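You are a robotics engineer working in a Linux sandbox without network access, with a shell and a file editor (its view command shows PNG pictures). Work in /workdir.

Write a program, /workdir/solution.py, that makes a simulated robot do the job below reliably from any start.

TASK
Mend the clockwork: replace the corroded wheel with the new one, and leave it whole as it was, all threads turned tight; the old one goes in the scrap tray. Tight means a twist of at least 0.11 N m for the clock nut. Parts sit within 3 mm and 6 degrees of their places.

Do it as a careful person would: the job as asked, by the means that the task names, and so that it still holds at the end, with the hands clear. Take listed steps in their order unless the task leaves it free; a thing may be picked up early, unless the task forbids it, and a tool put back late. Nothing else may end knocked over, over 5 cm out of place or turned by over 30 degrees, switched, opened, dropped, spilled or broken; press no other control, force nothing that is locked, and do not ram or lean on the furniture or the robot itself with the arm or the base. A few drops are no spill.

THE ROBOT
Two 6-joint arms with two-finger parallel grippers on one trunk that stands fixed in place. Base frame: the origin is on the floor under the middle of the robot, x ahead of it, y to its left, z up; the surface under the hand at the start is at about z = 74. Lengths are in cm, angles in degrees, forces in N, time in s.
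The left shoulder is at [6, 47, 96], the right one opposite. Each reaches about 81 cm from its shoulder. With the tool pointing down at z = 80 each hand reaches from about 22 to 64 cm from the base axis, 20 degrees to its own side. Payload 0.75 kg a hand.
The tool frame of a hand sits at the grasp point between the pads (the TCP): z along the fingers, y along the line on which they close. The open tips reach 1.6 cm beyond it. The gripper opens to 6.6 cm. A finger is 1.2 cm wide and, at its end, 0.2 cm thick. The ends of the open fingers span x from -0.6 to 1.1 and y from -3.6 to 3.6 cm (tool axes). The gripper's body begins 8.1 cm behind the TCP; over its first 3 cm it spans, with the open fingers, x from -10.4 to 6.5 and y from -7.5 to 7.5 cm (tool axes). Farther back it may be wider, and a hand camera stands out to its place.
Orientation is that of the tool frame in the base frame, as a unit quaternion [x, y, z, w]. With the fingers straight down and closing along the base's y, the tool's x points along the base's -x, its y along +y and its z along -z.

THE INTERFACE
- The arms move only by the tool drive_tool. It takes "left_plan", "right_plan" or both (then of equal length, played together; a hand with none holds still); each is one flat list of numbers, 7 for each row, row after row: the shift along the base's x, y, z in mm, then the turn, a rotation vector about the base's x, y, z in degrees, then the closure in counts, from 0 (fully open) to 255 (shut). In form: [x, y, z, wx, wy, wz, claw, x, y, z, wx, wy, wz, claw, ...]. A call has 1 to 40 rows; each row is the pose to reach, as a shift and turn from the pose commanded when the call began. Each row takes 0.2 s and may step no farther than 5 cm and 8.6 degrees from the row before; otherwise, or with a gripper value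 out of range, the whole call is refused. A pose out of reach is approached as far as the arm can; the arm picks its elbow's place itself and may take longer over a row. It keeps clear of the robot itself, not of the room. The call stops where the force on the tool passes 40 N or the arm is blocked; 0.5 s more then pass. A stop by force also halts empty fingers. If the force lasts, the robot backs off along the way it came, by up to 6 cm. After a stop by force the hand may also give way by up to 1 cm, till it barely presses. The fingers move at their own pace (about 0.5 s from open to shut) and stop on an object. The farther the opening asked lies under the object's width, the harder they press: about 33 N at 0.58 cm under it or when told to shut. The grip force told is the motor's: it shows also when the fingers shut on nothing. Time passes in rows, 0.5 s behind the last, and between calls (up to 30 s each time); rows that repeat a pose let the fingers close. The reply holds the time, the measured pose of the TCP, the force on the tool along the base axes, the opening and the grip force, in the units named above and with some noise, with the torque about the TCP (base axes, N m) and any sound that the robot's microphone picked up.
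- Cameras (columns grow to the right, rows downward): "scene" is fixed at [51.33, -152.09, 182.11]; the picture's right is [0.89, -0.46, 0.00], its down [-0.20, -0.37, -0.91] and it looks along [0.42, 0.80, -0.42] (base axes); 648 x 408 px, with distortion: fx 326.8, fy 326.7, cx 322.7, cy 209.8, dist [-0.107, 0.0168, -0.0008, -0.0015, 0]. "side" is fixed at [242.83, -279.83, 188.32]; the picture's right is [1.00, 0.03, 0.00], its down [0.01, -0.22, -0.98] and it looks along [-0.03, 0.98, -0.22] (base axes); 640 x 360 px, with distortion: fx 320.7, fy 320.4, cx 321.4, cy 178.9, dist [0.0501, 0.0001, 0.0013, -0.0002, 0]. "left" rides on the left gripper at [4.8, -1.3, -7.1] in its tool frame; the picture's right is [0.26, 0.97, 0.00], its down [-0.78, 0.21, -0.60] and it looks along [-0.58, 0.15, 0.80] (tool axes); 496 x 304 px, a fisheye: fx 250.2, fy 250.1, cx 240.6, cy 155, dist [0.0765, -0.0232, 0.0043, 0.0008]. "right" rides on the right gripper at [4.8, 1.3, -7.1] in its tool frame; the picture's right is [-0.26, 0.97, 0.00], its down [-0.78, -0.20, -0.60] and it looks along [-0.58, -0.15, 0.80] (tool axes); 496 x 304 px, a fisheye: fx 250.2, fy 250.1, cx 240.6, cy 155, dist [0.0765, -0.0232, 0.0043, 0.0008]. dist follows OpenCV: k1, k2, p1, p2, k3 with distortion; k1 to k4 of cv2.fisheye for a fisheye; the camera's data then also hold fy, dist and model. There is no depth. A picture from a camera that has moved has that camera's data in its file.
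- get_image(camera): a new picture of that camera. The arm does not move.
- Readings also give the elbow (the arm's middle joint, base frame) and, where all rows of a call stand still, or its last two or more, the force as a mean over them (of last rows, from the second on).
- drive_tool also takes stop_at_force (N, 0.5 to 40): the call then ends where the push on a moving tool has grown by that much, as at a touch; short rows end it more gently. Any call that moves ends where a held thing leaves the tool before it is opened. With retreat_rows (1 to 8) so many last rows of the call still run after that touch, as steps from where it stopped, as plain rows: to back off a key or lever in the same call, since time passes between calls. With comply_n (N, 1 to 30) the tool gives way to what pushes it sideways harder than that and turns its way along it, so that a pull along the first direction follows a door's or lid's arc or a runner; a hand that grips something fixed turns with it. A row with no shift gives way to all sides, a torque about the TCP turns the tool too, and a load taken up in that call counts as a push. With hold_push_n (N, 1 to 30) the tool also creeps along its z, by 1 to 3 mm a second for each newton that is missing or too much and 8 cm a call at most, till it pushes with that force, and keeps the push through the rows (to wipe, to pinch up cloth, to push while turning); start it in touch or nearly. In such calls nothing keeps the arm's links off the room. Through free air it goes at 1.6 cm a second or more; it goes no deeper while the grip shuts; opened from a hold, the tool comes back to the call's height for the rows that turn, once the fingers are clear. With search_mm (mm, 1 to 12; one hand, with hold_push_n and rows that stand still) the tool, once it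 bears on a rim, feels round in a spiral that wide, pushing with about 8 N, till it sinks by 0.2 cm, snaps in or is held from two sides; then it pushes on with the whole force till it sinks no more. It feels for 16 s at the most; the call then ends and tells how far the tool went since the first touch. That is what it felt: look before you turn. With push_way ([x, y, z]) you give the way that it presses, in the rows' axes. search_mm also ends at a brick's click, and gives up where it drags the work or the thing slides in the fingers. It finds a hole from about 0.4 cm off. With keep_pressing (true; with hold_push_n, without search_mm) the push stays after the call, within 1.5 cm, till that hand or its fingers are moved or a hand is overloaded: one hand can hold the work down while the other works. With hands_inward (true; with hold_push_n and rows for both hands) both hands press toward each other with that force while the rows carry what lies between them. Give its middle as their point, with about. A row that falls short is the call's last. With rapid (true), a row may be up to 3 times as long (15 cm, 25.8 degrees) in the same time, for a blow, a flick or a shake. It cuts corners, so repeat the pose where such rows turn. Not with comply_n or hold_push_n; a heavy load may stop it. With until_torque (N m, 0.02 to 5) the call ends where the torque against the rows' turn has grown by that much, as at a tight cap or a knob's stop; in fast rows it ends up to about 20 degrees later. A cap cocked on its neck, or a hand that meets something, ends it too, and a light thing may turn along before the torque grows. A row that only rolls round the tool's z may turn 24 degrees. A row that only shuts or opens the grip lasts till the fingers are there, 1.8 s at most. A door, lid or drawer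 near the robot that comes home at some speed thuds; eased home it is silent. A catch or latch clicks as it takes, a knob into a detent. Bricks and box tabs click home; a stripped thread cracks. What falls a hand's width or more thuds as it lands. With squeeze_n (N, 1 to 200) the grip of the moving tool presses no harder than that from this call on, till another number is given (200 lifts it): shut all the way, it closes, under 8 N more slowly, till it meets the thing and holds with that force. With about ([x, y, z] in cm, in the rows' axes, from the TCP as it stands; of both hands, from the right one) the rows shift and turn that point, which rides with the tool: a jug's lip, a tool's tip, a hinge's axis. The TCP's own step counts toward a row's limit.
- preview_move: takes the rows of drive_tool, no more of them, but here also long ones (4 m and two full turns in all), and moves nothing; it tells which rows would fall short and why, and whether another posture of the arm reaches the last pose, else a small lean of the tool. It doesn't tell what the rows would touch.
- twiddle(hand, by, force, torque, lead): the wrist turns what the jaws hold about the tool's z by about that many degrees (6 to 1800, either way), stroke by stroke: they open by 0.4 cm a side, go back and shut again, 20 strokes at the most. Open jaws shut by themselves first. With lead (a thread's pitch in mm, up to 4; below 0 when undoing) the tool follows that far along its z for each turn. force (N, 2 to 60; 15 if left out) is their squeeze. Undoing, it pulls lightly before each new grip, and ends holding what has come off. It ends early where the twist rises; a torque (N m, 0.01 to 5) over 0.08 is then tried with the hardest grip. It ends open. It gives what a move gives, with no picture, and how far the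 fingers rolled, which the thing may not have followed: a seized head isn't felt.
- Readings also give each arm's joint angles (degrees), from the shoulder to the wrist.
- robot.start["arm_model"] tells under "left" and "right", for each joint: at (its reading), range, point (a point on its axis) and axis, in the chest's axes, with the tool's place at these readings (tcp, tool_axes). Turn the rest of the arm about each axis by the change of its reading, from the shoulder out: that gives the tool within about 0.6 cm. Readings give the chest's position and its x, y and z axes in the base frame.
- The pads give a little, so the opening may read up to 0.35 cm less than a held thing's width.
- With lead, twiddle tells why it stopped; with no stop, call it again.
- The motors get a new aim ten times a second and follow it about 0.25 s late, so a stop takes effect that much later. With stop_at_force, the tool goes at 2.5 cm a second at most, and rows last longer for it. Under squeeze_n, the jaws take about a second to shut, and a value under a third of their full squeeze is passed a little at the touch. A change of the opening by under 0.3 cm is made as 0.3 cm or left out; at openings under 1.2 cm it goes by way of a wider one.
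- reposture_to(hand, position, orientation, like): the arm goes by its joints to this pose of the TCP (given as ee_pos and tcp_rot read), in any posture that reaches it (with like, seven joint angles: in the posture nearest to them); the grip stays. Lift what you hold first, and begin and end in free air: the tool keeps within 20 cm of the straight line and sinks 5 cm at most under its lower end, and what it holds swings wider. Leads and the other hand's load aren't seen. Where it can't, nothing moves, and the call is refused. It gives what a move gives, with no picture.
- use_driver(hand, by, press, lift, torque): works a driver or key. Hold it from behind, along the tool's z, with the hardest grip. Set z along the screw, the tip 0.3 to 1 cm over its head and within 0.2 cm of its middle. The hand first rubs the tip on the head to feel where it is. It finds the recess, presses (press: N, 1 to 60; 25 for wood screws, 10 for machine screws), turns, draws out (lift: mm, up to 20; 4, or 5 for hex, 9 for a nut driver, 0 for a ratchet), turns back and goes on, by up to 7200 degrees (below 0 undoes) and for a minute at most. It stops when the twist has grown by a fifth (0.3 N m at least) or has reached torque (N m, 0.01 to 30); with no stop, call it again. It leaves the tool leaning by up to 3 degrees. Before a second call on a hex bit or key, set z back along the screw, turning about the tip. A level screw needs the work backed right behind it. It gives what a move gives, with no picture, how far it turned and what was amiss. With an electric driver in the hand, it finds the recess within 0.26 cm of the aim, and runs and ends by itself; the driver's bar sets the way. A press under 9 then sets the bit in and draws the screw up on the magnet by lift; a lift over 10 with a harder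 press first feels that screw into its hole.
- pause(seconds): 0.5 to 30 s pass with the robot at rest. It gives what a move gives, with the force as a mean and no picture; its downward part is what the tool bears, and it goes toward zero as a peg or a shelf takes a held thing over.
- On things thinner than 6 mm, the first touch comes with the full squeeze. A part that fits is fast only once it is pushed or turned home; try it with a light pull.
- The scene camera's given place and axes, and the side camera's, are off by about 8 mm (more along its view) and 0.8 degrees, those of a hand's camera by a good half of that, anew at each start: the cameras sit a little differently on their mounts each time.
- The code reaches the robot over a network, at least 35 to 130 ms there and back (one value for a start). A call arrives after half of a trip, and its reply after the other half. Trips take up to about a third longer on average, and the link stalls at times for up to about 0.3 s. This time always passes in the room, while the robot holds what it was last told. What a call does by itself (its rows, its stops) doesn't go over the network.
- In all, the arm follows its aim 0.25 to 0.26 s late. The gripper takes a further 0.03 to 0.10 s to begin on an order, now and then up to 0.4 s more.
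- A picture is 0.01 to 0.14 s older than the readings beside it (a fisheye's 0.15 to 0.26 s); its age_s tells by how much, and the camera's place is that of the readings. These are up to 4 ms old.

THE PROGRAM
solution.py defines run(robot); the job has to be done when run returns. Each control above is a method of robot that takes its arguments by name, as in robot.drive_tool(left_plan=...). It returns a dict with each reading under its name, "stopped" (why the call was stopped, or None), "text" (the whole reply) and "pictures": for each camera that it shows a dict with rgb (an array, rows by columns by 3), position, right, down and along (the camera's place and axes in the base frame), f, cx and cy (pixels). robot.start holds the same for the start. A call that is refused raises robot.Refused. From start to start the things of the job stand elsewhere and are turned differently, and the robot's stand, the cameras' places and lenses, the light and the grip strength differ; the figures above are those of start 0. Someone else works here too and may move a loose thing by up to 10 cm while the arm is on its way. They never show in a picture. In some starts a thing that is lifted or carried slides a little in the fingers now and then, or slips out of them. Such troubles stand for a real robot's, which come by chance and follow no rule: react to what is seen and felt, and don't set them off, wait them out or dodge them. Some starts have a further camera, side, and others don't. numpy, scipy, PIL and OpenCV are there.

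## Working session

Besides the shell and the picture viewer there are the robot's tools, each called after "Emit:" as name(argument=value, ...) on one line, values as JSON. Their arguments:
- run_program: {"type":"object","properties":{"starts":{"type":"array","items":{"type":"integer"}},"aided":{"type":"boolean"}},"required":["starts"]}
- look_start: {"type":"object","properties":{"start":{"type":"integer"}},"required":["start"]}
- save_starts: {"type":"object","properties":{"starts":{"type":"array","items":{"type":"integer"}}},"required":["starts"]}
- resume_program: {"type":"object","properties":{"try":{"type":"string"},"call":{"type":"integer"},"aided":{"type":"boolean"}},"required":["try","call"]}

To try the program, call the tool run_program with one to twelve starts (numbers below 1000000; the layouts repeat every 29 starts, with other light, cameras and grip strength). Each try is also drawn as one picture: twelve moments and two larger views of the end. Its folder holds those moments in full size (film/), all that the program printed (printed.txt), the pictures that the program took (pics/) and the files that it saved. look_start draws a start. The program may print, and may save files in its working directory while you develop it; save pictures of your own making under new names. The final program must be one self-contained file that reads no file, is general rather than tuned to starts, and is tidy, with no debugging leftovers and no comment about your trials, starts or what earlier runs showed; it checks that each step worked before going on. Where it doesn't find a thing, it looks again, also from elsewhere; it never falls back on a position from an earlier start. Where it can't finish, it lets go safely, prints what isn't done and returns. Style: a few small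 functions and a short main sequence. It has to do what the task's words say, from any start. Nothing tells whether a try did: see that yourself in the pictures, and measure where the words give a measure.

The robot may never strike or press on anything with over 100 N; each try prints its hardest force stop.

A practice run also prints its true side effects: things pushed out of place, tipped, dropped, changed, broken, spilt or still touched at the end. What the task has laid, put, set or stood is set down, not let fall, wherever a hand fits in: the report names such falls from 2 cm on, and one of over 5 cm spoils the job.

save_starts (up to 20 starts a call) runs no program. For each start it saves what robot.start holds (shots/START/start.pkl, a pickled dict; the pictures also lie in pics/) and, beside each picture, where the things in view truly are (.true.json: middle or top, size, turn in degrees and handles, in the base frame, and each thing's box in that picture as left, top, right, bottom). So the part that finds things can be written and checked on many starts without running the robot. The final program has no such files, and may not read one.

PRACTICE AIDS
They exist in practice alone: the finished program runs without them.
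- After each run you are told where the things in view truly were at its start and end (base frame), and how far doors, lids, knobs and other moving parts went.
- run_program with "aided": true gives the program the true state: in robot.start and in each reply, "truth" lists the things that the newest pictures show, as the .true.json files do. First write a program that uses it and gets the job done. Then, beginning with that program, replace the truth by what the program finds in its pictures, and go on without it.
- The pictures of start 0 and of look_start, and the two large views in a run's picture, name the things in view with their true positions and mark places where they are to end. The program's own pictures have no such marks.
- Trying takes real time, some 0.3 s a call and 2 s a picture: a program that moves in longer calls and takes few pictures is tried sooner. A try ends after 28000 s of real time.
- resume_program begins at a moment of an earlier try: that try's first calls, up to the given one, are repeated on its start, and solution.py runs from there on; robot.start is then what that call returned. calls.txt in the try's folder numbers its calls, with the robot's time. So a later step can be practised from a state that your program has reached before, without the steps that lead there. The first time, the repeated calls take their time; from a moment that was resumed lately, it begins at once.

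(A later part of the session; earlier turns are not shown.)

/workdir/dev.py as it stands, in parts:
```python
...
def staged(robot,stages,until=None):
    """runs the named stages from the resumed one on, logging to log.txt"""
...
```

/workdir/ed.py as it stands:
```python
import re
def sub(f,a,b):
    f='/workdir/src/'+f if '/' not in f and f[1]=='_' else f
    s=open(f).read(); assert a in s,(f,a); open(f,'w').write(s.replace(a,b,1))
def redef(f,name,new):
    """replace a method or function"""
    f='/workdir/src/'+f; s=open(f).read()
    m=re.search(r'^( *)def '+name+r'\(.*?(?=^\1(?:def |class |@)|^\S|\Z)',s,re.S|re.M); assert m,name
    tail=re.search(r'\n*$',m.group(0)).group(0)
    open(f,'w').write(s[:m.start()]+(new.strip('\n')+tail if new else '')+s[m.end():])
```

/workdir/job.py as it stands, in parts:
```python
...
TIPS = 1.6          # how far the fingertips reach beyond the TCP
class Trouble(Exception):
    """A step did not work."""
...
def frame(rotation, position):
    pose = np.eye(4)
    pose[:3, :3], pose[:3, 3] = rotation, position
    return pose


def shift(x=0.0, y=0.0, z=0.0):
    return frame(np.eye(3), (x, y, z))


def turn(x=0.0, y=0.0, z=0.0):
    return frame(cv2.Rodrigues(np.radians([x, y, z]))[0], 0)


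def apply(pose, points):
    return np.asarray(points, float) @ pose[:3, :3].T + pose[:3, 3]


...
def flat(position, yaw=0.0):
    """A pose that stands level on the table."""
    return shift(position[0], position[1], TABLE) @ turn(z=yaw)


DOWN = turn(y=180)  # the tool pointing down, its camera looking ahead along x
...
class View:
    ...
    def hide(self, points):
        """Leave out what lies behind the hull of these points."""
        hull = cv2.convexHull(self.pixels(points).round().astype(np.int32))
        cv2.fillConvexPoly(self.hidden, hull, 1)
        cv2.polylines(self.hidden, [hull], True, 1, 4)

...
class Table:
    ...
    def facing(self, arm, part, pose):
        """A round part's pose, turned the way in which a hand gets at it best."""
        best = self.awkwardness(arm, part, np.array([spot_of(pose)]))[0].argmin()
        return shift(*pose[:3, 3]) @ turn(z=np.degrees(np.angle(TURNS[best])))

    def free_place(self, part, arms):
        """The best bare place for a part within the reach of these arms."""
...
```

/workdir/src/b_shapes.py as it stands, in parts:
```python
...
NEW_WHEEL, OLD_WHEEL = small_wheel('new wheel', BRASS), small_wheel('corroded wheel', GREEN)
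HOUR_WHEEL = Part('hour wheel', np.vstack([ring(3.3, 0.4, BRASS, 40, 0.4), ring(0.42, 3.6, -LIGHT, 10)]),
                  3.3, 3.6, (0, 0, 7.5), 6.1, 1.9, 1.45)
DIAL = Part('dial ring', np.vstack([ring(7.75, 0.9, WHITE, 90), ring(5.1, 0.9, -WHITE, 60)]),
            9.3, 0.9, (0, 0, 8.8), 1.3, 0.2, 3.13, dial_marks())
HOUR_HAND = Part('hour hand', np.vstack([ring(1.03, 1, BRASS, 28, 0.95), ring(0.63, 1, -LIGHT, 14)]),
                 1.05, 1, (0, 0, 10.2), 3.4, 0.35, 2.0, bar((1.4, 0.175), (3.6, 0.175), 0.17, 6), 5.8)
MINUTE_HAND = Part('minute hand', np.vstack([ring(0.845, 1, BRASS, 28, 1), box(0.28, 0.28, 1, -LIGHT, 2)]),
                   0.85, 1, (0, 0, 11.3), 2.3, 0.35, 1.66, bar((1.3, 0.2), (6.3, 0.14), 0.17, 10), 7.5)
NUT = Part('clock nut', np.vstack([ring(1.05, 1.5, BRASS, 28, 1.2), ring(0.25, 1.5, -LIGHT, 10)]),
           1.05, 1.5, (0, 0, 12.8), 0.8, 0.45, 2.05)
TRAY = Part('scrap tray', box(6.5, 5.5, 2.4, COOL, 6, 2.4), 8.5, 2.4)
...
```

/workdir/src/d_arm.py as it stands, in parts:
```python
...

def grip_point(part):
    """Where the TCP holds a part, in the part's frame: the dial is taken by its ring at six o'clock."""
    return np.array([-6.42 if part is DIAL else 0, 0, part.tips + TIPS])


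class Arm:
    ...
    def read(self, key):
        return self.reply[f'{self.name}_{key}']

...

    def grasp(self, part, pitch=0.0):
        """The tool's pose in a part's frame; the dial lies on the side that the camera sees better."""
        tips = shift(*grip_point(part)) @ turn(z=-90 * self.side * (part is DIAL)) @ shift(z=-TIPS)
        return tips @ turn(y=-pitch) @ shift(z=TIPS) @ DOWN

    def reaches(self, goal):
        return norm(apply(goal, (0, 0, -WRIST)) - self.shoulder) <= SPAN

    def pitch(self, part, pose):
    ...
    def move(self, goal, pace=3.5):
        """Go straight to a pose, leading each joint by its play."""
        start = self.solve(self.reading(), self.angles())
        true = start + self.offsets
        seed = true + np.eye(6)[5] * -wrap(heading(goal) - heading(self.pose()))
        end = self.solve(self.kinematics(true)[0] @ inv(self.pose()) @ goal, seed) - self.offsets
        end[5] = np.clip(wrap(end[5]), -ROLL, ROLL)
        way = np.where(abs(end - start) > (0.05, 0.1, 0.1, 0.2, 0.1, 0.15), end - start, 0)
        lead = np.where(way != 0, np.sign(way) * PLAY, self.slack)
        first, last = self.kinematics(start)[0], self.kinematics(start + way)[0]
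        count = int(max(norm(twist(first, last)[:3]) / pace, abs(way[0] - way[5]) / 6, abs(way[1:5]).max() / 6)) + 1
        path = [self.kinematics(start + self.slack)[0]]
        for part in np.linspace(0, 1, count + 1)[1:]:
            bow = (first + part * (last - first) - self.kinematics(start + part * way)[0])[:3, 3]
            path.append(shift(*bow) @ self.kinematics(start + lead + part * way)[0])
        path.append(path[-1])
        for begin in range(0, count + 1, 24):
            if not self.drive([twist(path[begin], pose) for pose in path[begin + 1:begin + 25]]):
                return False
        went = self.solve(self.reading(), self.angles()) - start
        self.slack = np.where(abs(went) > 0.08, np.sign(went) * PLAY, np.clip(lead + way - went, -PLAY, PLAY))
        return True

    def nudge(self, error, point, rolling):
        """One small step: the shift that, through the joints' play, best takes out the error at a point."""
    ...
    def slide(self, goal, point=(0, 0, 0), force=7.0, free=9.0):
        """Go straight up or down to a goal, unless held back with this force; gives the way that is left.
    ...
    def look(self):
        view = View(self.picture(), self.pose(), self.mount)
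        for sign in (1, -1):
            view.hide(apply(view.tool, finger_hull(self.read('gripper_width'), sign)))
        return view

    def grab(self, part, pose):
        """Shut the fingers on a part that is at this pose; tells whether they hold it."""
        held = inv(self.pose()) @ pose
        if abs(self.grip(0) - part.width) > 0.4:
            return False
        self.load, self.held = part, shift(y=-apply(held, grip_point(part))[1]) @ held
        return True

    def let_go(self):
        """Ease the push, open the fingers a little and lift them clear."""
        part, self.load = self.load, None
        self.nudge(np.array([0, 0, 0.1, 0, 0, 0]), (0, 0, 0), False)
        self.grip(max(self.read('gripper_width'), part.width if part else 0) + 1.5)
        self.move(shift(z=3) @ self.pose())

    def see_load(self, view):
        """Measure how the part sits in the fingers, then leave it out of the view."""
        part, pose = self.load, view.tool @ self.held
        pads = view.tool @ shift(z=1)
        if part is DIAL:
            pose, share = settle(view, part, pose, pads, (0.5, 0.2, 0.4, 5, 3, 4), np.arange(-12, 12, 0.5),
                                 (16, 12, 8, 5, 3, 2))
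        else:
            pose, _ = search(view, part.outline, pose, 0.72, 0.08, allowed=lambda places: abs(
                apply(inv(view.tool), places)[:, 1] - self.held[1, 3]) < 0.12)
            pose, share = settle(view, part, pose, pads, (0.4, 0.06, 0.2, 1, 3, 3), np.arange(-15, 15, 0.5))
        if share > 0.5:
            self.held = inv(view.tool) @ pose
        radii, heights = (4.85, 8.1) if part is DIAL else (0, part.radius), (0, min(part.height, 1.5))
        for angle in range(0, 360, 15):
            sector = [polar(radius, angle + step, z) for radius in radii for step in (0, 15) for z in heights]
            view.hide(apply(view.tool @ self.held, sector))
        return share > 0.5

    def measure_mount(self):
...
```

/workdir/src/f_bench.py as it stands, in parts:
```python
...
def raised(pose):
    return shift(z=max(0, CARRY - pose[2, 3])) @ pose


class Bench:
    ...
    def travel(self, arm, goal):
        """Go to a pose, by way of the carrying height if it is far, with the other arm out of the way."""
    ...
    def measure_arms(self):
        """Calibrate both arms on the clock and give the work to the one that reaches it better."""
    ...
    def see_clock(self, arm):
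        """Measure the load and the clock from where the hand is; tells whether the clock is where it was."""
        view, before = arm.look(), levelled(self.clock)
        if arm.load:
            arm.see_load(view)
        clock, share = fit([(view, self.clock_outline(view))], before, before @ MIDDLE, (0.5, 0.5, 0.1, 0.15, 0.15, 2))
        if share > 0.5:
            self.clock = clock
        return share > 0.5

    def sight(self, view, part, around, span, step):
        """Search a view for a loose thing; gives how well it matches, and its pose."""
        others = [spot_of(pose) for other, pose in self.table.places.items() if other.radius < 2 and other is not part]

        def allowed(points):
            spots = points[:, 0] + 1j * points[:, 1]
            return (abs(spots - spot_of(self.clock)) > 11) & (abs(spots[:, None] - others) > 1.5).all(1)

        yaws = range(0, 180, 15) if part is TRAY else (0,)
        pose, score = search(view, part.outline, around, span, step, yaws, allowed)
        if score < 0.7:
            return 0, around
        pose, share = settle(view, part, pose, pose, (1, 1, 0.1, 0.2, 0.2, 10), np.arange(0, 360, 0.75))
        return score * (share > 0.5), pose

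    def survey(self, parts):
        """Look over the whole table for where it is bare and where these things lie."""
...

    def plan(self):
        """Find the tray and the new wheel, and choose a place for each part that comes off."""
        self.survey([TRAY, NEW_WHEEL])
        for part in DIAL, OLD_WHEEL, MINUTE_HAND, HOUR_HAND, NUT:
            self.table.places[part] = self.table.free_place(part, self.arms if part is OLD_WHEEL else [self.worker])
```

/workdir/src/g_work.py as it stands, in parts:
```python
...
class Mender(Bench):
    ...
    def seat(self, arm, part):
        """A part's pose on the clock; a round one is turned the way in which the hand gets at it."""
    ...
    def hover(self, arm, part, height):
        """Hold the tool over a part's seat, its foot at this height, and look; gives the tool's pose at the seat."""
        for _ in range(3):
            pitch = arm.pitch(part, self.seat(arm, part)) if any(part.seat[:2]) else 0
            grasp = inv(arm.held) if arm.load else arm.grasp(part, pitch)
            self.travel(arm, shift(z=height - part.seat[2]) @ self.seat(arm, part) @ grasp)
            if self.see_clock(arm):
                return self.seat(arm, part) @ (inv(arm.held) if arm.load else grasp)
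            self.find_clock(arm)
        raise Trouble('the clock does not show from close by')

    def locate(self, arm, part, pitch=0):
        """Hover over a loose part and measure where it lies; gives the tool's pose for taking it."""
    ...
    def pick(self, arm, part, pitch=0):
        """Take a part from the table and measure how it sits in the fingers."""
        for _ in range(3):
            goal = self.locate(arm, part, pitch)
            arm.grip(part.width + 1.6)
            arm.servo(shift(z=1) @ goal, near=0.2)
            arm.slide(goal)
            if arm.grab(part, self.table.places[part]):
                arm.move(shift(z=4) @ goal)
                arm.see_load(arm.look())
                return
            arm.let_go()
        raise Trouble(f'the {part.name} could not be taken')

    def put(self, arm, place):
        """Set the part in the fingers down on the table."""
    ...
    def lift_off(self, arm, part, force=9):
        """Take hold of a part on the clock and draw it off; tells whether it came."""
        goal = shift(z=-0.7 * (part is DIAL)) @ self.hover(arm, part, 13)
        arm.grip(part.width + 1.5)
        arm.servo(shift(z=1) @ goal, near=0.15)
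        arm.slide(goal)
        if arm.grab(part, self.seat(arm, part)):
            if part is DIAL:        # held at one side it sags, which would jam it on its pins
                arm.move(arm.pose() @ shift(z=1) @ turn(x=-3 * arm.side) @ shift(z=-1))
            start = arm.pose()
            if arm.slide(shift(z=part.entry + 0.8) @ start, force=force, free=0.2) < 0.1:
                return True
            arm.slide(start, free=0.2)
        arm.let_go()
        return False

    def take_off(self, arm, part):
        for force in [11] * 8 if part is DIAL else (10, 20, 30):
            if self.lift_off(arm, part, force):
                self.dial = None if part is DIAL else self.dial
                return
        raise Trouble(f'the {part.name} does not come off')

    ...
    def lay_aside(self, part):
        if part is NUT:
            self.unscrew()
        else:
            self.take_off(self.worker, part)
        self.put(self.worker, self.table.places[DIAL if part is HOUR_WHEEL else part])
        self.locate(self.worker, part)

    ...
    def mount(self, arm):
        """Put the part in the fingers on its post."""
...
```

```bash
cd /workdir && python3 - <<'P'
from ed import *
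redef('d_arm.py','grip_point','')
redef('d_arm.py','grasp','''
    def grasp(self, part, pitch=0.0):
        """The tool's pose in a part's frame."""
        tips = shift(z=part.tips)
        if part is DIAL:    # by its ring, next to six o'clock, the middle of the pads in line with its weight
            tips = turn(z=7.5 * self.side) @ shift(x=-6.42) @ turn(z=-90 * self.side) @ shift(x=0.3) @ tips
        return tips @ turn(y=-pitch) @ shift(z=TIPS) @ DOWN
''')
sub('d_arm.py','apply(held, grip_point(part))[1]','(held @ self.grasp(part))[1, 3]')
sub('d_arm.py','''sign)))
        return view
''','''sign)))
        if self.load:
            self.see_load(view)
        return view
''')
sub('d_arm.py','''            view.hide(apply(view.tool @ self.held, sector))
        return share > 0.5
''','''            view.hide(apply(view.tool @ self.held, sector))
''')
sub('d_arm.py','''    def let_go(self):
        """Ease the push, open the fingers a little and lift them clear."""
        part, self.load = self.load, None
        self.nudge(np.array([0, 0, 0.1, 0, 0, 0]), (0, 0, 0), False)
''','''    def ease(self):
        self.nudge(np.array([0, 0, 0.1, 0, 0, 0]), (0, 0, 0), False)

    def let_go(self):
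        """Ease the push, open the fingers a little and lift them clear."""
        part, self.load = self.load, None
        self.ease()
''')
sub('f_bench.py','''        if arm.load:
            arm.see_load(view)
''','')
sub('f_bench.py','''    def plan(self):''','''    def see_tray(self, arm):
        """Look at the tray from beside it, where the load does not hide it; gives the middle of its floor."""
        tray = self.table.places[TRAY]
        self.travel(arm, shift(-9, np.copysign(14, 30 * arm.side - tray[1, 3])) @ raised(flat(tray[:2, 3])) @ DOWN)
        score, self.table.places[TRAY] = self.sight(arm.look(), TRAY, tray, 12, 0.75)
        if not score:
            self.survey([TRAY])
        return self.table.places[TRAY] @ shift(z=0.4)

    def plan(self):''')
sub('f_bench.py','''        return score * (share > 0.5), pose''','''        return (score, pose) if share > 0.5 else (0, around)''')
sub('b_shapes.py','1.3, 0.2, 3.13, dial','1.3, 0.05, 3.0, dial')
sub('g_work.py','''            arm.slide(goal)
            if arm.grab(part, self.table.places[part]):
                arm.move(shift(z=4) @ goal)
                arm.see_load(arm.look())
''','''            if part is DIAL:        # it is heavy: feel for the table, to hold it by its whole height
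                arm.slide(shift(z=-0.5) @ goal, force=5)
                arm.ease()
            else:
                arm.slide(goal)
            if arm.grab(part, self.table.places[part]):
                arm.move(shift(z=4) @ goal)
                arm.look()
''')
sub('g_work.py','shift(z=-0.7 * (part is DIAL))','shift(z=-0.5 * (part is DIAL))')
sub('g_work.py','turn(x=-3 * arm.side)','turn(x=-4 * arm.side)')
sub('g_work.py','''                return True
            arm.slide(start, free=0.2)''','''                return True
            arm.slide(start, free=0.2)''')
sub('g_work.py','''            if self.see_clock(arm):
                return self.seat(arm, part) @ (inv(arm.held) if arm.load else grasp)''','''            if self.see_clock(arm):
                return self.seat(arm, part) @ grasp''')
sub('g_work.py','''            grasp = inv(arm.held) if arm.load else arm.grasp(part, pitch)
''','''            grasp = arm.grasp(part, pitch)
''')
s=open('src/g_work.py').read()
s+='''
    def porter(self, wheel, place):
        """The arm that best reaches both a wheel's post and a place, and the pitch it needs for that."""
        pitches = {arm: max(arm.pitch(wheel, pose) for pose in (self.seat(arm, wheel), self.table.facing(arm, wheel, place)))
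                   for arm in (self.worker, self.helper)}
        return min(pitches.items(), key=lambda item: item[1])

    def carry(self, wheel, place):
        """Pick up a wheel that is bound for a place, with the arm that best reaches both; gives that arm."""
        pitches = {arm: max(arm.pitch(wheel, self.table.facing(arm, wheel, pose)) for pose in (self.table.places[wheel], place))
                   for arm in (self.worker, self.helper)}
        arm, pitch = min(pitches.items(), key=lambda item: item[1])
        self.pick(arm, wheel, pitch)
        return arm

    def scrap(self):
        """Take the corroded wheel to the tray, from hand to hand by way of the table if need be."""
        arm, pitch = self.porter(OLD_WHEEL, self.table.places[TRAY])
        self.take_off(arm if pitch <= 10 else self.worker, OLD_WHEEL)
        if pitch > 10:
            self.put(self.worker, self.table.places[OLD_WHEEL])
        for _ in range(3):
            if not arm.load:
                arm = self.carry(OLD_WHEEL, self.table.places[TRAY])
            self.put(arm, self.see_tray(arm))
            self.locate(arm, OLD_WHEEL)
            if (abs((inv(self.see_tray(arm)) @ self.table.places[OLD_WHEEL])[:2, 3]) < (3.3, 2.3)).all():
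                return
        raise Trouble('the corroded wheel is not in the tray')

    def fit_wheel(self):
        """Bring the new wheel to its post, from hand to hand by way of the table if need be."""
        for _ in range(2):
            if self.porter(NEW_WHEEL, self.table.places[NEW_WHEEL])[1] > 10:
                place = self.table.free_place(NEW_WHEEL, self.arms)
                self.put(self.carry(NEW_WHEEL, place), place)
        arm, pitch = self.porter(NEW_WHEEL, self.table.places[NEW_WHEEL])
        self.pick(arm, NEW_WHEEL, pitch)
        self.mount(arm)

    def put_back(self, part):
        self.pick(self.worker, part)
        self.mount(self.worker)
        if part is DIAL:
            self.dial = shift(*DIAL.seat)
'''
open('src/g_work.py','w').write(s)
P
./build.sh; cat > solution.py <<'E'
import sys; sys.path.insert(0,'/workdir')
from dev import *
nm=lambda p:p.name.replace(' ','_')
S=[('arms',lambda b:b.measure_arms()),('plan',lambda b:b.plan())]
S+=[('off_'+nm(p),lambda b,p=p:b.lay_aside(p)) for p in (NUT,MINUTE_HAND,HOUR_HAND,DIAL,HOUR_WHEEL)]
S+=[('scrap',lambda b:b.scrap()),('wheel',lambda b:b.fit_wheel())]
S+=[('on_'+nm(p),lambda b,p=p:b.put_back(p)) for p in (HOUR_WHEEL,DIAL,HOUR_HAND,MINUTE_HAND,NUT)]
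def run(robot): staged(robot,S)
E
cat > lg.sh <<'E'
#!/bin/sh
# lg.sh RUN [from-state] [to-state]
f=$(ls -d runs/$(printf %03d $(expr ${1%%_*} + 0))_start${1#*_} 2>/dev/null || ls -d runs/$(printf %03d $(expr $1 + 0))_* | head -1)
if [ -n "$2" ]; then sed -n "/STATE $2/,/STATE ${3:-zzzz}/p" $f/log.txt; else cat $f/log.txt; fi | sed -E 's/<[a-z_<]*//; s/ +/ /g; s/\[ /[/g; s/ ok None//; s/ \]/]/g' | cut -c1-${W:-200} | grep -v "^ File\|\^\^"
E
```

```text
(no output)
```

Emit:
resume_program(try="026_start3", call=258, aided=true)

```text
start 3: the program ran to its end; ended at 496 s after 156 calls; force stops 0; side effects: worn wheel is still touched; picture: runs/035_start3/film.png
truly, at the start (base frame, cm): clock movement middle [43.0, -9.1, 80.8], turned -108.0 degrees; hour wheel middle [43.0, -9.1, 83.3], turned -108.0 degrees; new wheel middle [37.1, 14.3, 74.9], turned -37.0 degrees; dial ring middle [43.6, -9.3, 83.2], turned -108.0 degrees; minute hand middle [46.1, -10.1, 85.8], turned -108.0 degrees; hour hand middle [45.2, -9.8, 84.7], turned -108.0 degrees; clock nut middle [43.0, -9.1, 87.1], turned -108.0 degrees; corroded wheel middle [41.1, -5.4, 81.7], turned -108.0 degrees; scrap tray top [52.0, -36.0, 74.4], turned -90.0 degrees; scrap tray middle [52.0, -36.0, 75.2], turned -90.0 degrees
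truly, at the end (base frame, cm): clock movement middle [43.0, -9.1, 80.8], turned -108.0 degrees; hour wheel middle [32.9, -43.4, 75.8], turned -141.0 degrees; new wheel middle [37.1, 14.3, 74.9], turned -37.0 degrees; dial ring middle [32.9, -44.1, 74.4], turned -164.0 degrees; minute hand middle [35.6, -28.3, 74.5], turned -56.0 degrees; hour hand middle [47.9, -48.3, 74.5], turned -91.0 degrees; clock nut middle [29.8, -26.3, 74.7], turned 14.0 degrees; corroded wheel middle [27.5, -35.6, 100.7], turned 134.0 degrees; scrap tray top [52.0, -36.0, 74.4], turned -90.0 degrees; scrap tray middle [52.0, -36.0, 75.2], turned -90.0 degrees
truly, parts that move: wool winder cone turns from 0 (shut) to 360 (open) degrees: 0 at the start, 0 to 0 on the way, 0 at the end
done off_hour_wheel Trouble('the scrap tray was not found') calls 156 pics 12 real 199
```

```bash
cd /workdir && ./lg.sh 35 | grep -v "search\|servo lift\|servo pick" | sed -n '10,200p' | head -120
```

```text
 truth scrap tray [52.0, -36.0, 75.2] yaw 0 tilt 0 z [74.0, 76.4]
 [0] fit see_clock share 0.96 at [43.15 -8.63 73.89] yaw -17.9 tilt 0.1 moved [-0.11 0.16 -0.11 -0.02 -0.09 -0.04]
 slide lift_off 4 calls left 0.04 err [-0.05 -0.05 -0.04 0.54 -0.31 0.07] z/F 0.00/2 -0.35/1 -0.60/0 -0.80/1
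 grip grab 2.96 23.1 N at [37.53 -5.5 83.9] F [-2.6, -4.0, 0.6]
 slide lift_off 12 calls left -0.00 err [0.32 0.19 -0. 0.8 -0.47 -0.17] z/F 0.00/-4 0.00/-5 0.17/-6 0.40/-6 0.41/-8 0.71/-8 1.00/-8 1.39/-4 1.50/-5 1.84/-5 2.00/-4 2.12/-4
 slide put 4 calls left 0.91 err [0.02 0.07 -0.91 0.21 -0.06 -0.17] z/F 0.00/-0 -0.27/0 -0.52/0 -0.63/8
 truth dial ring [32.9, -44.1, 74.4] yaw -74 tilt 0 z [74.0, 74.9]
 [1] fit settle share 1.00 at [33.11 -43.06 74.05] yaw -75.1 tilt 0.1 moved [0.11 0.19 0.05 -0.07 -0.05 -0.11]
 [1] fit settle share 0.97 at [33.12 -43.06 74.05] yaw -73.5 tilt 0.2 moved [0.01 -0. 0. -0.08 -0.07 0.14]
=== STATE off_dial_ring t=374.2 calls 37
 [2] fit see_clock share 0.99 at [43.21 -8.66 73.97] yaw -17.7 tilt 0.0 moved [0.08 -0.03 -0.03 -0.01 0.04 0.15]
 slide lift_off 4 calls left -0.06 err [0.01 0. 0.06 0.02 -0.11 0.07] z/F 0.00/1 -0.17/0 -0.48/1 -0.81/0
 grip grab 1.48 23.2 N at [43.19 -8.71 84.76] F [-1.1, -0.5, 0.9]
 slide lift_off 34 calls left 0.05 err [-0.17 -0.22 0.05 1.23 -1.39 -0.08] z/F 0.00/-1 0.14/-2 0.26/-1 0.41/-1 0.50/-2 0.62/-3 0.79/-2 0.90/-3 1.00/-3 1.15/-3 1.27/-3 1.43/-4 1.59/-4 1.79/-4 2.00/-3 2
 slide put 6 calls left 0.51 err [-0.17 -0.01 -0.51 0.33 0.14 -0.22] z/F 0.00/1 -0.21/0 -0.45/0 -0.70/1 -0.96/0 -1.11/10
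 truth hour wheel [32.9, -43.4, 75.8] yaw -51 tilt 0 z [74.0, 77.6]
 [3] fit settle share 1.00 at [33.28 -43.02 74.11] yaw 15.0 tilt 0.0 moved [0.16 0.04 0.06 -0.01 0. 0.02]
=== STATE off_hour_wheel t=432.8 calls 98
 [4] fit see_clock share 0.99 at [43.1 -8.6 73.97] yaw -17.9 tilt 0.0 moved [-0.12 0.06 -0.03 -0.03 0. -0.17]
 slide lift_off 5 calls left -0.03 err [0.05 -0.1 0.03 0.31 -0.33 -0.47] z/F 0.00/0 -0.20/-0 -0.63/0 -0.54/1 -0.73/1
 grip grab 1.44 22.6 N at [41.13 -4.77 83.05] F [2.8, 3.8, 2.8]
 slide lift_off 16 calls left -0.03 err [0.08 0.08 -0.03 1.5 -1.26 -0.09] z/F 0.00/-1 0.23/-1 0.23/-2 0.46/-1 0.50/-2 0.63/-2 0.72/-3 0.85/-3 1.02/-3 1.13/-3 1.28/-3 1.44/-3 1.60/-2 1.70/-4 1.98/-3 2.
 truth corroded wheel [42.7, -21.9, 93.5] yaw 224 tilt 1 z [92.6, 94.4]
 [5] fit settle share 0.94 at [42.96 -21.47 92.79] yaw -0.7 tilt 0.7 moved [0.01 -0.01 0.11 0.01 0.3 0.14]
 truth corroded wheel [44.7, -33.3, 101.0] yaw 225 tilt 1 z [100.1, 101.9]
 [6] fit settle share 0.88 at [44.94 -32.79 100.39] yaw -0.0 tilt 0.2 moved [0.01 0. -0.01 0.14 0.3 -0.02]
 truth corroded wheel [27.9, -14.2, 99.8] yaw 224 tilt 1 z [98.9, 100.7]
 [7] fit settle share 0.91 at [28.06 -13.76 99.08] yaw -1.0 tilt 1.5 moved [-0.02 -0. 0.03 -0.18 -0.16 0.07]
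 truth corroded wheel [27.5, -35.4, 100.0] yaw 225 tilt 1 z [99.0, 100.9]
 [8] fit settle share 0.91 at [27.7 -34.93 99.39] yaw 0.6 tilt 1.4 moved [0.02 -0.06 -0.02 -0.13 0.05 0.76]
 truth corroded wheel [27.5, -35.6, 100.7] yaw 224 tilt 1 z [99.8, 101.7]
Traceback (most recent call last):
job.Trouble: the scrap tray was not found
```

```bash
cd /workdir && ls && wc -l src/*.py && cat src/a_geometry.py src/b_shapes.py
```

```text
__pycache__
an1.py
an2.py
an3.py
arm.py
ba1.pkl
ba1.py
ba2.py
ba3.pkl
ba3.py
ba4.pkl
ba4.py
ba5.py
build.sh
dev.py
dv.py
ed.py
g1.py
g2.py
g3.py
g4.py
job.py
lay.py
lg.sh
lib0.py
mont.py
old
p1.py
p2.py
pics
runs
shots
sm.py
solution.py
src
st1.py
start0
state.pkl
state_dial.pkl
state_dialgrip.pkl
state_dialheld.pkl
state_hands.pkl
state_hour.pkl
state_hw.pkl
state_loose.pkl
state_loose2.pkl
state_minu.pkl
state_nut.pkl
state_oldheld.pkl
state_overold.pkl
summ.py
t1.py
t2.py
t3.py
t4.py
t5.py
t6.py
tab.py
v
vis.py
ym.py
zm.py
   75 src/a_geometry.py
  104 src/b_shapes.py
  112 src/c_vision.py
  265 src/d_arm.py
   93 src/e_table.py
  171 src/f_bench.py
  197 src/g_work.py
 1017 total
"""Mends the clockwork: strips the clock's front, swaps the corroded wheel and builds it all up again.

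Poses are 4 x 4 matrices in cm and degrees. The clock's frame lies on the table under its middle, with x
toward twelve o'clock; a part's frame lies at its foot, with x toward twelve as well.
"""
from dataclasses import dataclass

import cv2
import numpy as np
from numpy.linalg import inv, norm
from scipy.ndimage import binary_opening, distance_transform_edt, gaussian_filter1d, map_coordinates
from scipy.optimize import least_squares
from scipy.spatial.transform import Rotation

TABLE = 74.0        # height of the table
CARRY = 95.0        # height of the TCP at which any part clears the clock
TIPS = 1.6          # how far the fingertips reach beyond the TCP


class Trouble(Exception):
    """A step did not work."""


class Lost(Trouble):
    """A part has left the fingers."""


# ---------------------------------------------------------------- geometry

def frame(rotation, position):
    pose = np.eye(4)
    pose[:3, :3], pose[:3, 3] = rotation, position
    return pose


def shift(x=0.0, y=0.0, z=0.0):
    return frame(np.eye(3), (x, y, z))


def turn(x=0.0, y=0.0, z=0.0):
    return frame(cv2.Rodrigues(np.radians([x, y, z]))[0], 0)


def apply(pose, points):
    return np.asarray(points, float) @ pose[:3, :3].T + pose[:3, 3]


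def twist(start, end):
    """The shift and the rotation vector, in base axes, that lead from one pose to another."""
    rotation = Rotation.from_matrix(end[:3, :3] @ start[:3, :3].T)
    return np.r_[end[:3, 3] - start[:3, 3], rotation.as_rotvec(degrees=True)]


def bearing(vector):
    return np.degrees(np.arctan2(vector[1], vector[0]))


def heading(pose):
    return bearing(pose[:, 0])


def wrap(angle):
    return (angle + 180) % 360 - 180


def polar(radius, angle, z=0.0):
    return np.array([radius * np.cos(np.radians(angle)), radius * np.sin(np.radians(angle)), z])


def flat(position, yaw=0.0):
    """A pose that stands level on the table."""
    return shift(position[0], position[1], TABLE) @ turn(z=yaw)


DOWN = turn(y=180)  # the tool pointing down, its camera looking ahead along x
# ---------------------------------------------------------------- what things look like
# An outline has one row for each piece of edge: its middle, its run, the colour that is stronger on its
# left, and how much lower it shows when its outer side faces the camera (nan: it does not show then).

LIGHT, WHITE, COOL = np.ones(3) / 3, np.array([0, 0, 1.0]), np.array([-1.0, 0, 1])
BRASS, GREEN = np.array([0, 1, -1.15]), np.array([-1.0, 1, 0])


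def chain(corners, colour, drop=0.0):
    corners = np.asarray(corners, float)
    runs = np.diff(corners, axis=0)
    return np.c_[corners[:-1] + runs / 2, runs, np.tile([*colour, drop], (len(runs), 1))]


def line(start, end, colour, count, drop=0.0):
    return chain(np.linspace(start, end, count + 1), colour, drop)


def ring(radius, z, colour, count, drop=0.0, centre=(0, 0, 0), arc=(0, 360)):
    radius /= np.cos(np.radians(arc[1] - arc[0]) / count / 2)
    return chain([polar(radius, angle, z) + centre for angle in np.linspace(*arc, count + 1)], colour, drop)


def box(x, y, z, colour, count, drop=0.0):
    corners = [(x, -y, z), (x, y, z), (-x, y, z), (-x, -y, z), (x, -y, z)]
    return np.vstack([line(a, b, colour, count, drop) for a, b in zip(corners, corners[1:])])


def moved(outline, pose):
    return np.c_[apply(pose, outline[:, :3]), outline[:, 3:6] @ pose[:3, :3].T, outline[:, 6:]]


def bar(start, end, z, count, angle=0.0):
    """Both sides of a dark bar along a radius; start and end are (radius, half width)."""
    (r0, w0), (r1, w1) = start, end
    sides = line((r0, -w0, z), (r1, -w1, z), -LIGHT, count), line((r1, w1, z), (r0, w0, z), -LIGHT, count)
    return moved(np.vstack(sides), turn(z=angle))


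def dial_marks():
    """The flanks of the numerals and the three eyes: what tells how the dial is turned."""
    marks = []
    for hour, numeral in enumerate('XII I II III IIII V VI VII VIII IX X XI'.split()):
        half = sum(0.14 if letter == 'I' else 0.35 for letter in numeral) - 0.06
        flanks = bar((5.6, half), (6.9, half), 0.9, 3, -30 * hour)
        marks.append(flanks[np.repeat([numeral[-1] == 'I', numeral[0] == 'I'], 3)])
    for angle in (0, 125, 235):
        marks.append(ring(0.74, 0.75, BRASS, 10, 0.75, polar(8.6, angle), (angle - 100, angle + 100)))
    return np.vstack(marks)


def finger_edges(width, side):
    """The edges of the two fingers, in the tool's frame; the near finger hides its own when nearly shut."""
    edges = []
    for sign in (1, -1):
        tip = np.array([-0.324, sign * (width / 2 + 0.004), TIPS])
        back = tip + (0.983, sign * 0.183, 0)
        front = np.array([-2.19, sign * 0.604, -6])
        flank = np.array([0.78, sign * 1.78, -4])
        runs = [(back + flank, back + 0.03 * flank, 24)]
        if sign == side or width > 3.2:
            runs += [(tip + 0.03 * front, tip + front, 30), (tip + (0.7, 0, 0), tip + (0.19, 0, 0), 8)]
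        edges += [line(*(a, b)[::sign], -LIGHT, count) for a, b, count in runs]
    return np.vstack(edges)


def finger_hull(width, sign):
    slices = ((1.6, -0.35, 0.66, 0, 0.2), (-3, -2, 1.6, 0.46, 2.25), (-4.6, -2.6, 2.4, 0.6, 3), (-6.3, -2, 2.6, 0.7, 3.4))
    return [(x, sign * (width / 2 + y), z) for z, x0, x1, y0, y1 in slices for x in (x0, x1) for y in (y0, y1)]


@dataclass(eq=False)
class Part:
    name: str
    outline: np.ndarray
    radius: float
    height: float
    seat: tuple = None          # its foot on the clock
    entry: float = 0.0          # how far over the seat it meets its post
    tips: float = 0.0           # how far over its foot the fingertips hold it
    width: float = 0.0          # its width in the grip
    marks: np.ndarray = None    # the outline that tells how it is turned
    blade: float = 0.0          # the length of a clock hand


def small_wheel(name, colour):
    outline = np.vstack([ring(3.08, 0.3, colour, 40, 0.3), ring(0.24, 1.7, -LIGHT, 10)])
    return Part(name, outline, 3.1, 1.7, (-2.97, 2.97, 6.8), 1.9, 0.75, 1.5)


NEW_WHEEL, OLD_WHEEL = small_wheel('new wheel', BRASS), small_wheel('corroded wheel', GREEN)
HOUR_WHEEL = Part('hour wheel', np.vstack([ring(3.3, 0.4, BRASS, 40, 0.4), ring(0.42, 3.6, -LIGHT, 10)]),
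                  3.3, 3.6, (0, 0, 7.5), 6.1, 1.9, 1.45)
DIAL = Part('dial ring', np.vstack([ring(7.75, 0.9, WHITE, 90), ring(5.1, 0.9, -WHITE, 60)]),
            9.3, 0.9, (0, 0, 8.8), 1.3, 0.05, 3.0, dial_marks())
HOUR_HAND = Part('hour hand', np.vstack([ring(1.03, 1, BRASS, 28, 0.95), ring(0.63, 1, -LIGHT, 14)]),
                 1.05, 1, (0, 0, 10.2), 3.4, 0.35, 2.0, bar((1.4, 0.175), (3.6, 0.175), 0.17, 6), 5.8)
MINUTE_HAND = Part('minute hand', np.vstack([ring(0.845, 1, BRASS, 28, 1), box(0.28, 0.28, 1, -LIGHT, 2)]),
                   0.85, 1, (0, 0, 11.3), 2.3, 0.35, 1.66, bar((1.3, 0.2), (6.3, 0.14), 0.17, 10), 7.5)
NUT = Part('clock nut', np.vstack([ring(1.05, 1.5, BRASS, 28, 1.2), ring(0.25, 1.5, -LIGHT, 10)]),
           1.05, 1.5, (0, 0, 12.8), 0.8, 0.45, 2.05)
TRAY = Part('scrap tray', box(6.5, 5.5, 2.4, COOL, 6, 2.4), 8.5, 2.4)
PLATE = np.vstack([box(9.62, 9.62, 6.48, COOL, 30)]
                  + [ring(0.375, 6.65, LIGHT, 10, centre=polar(11.77, angle)) for angle in range(45, 360, 90)])
```

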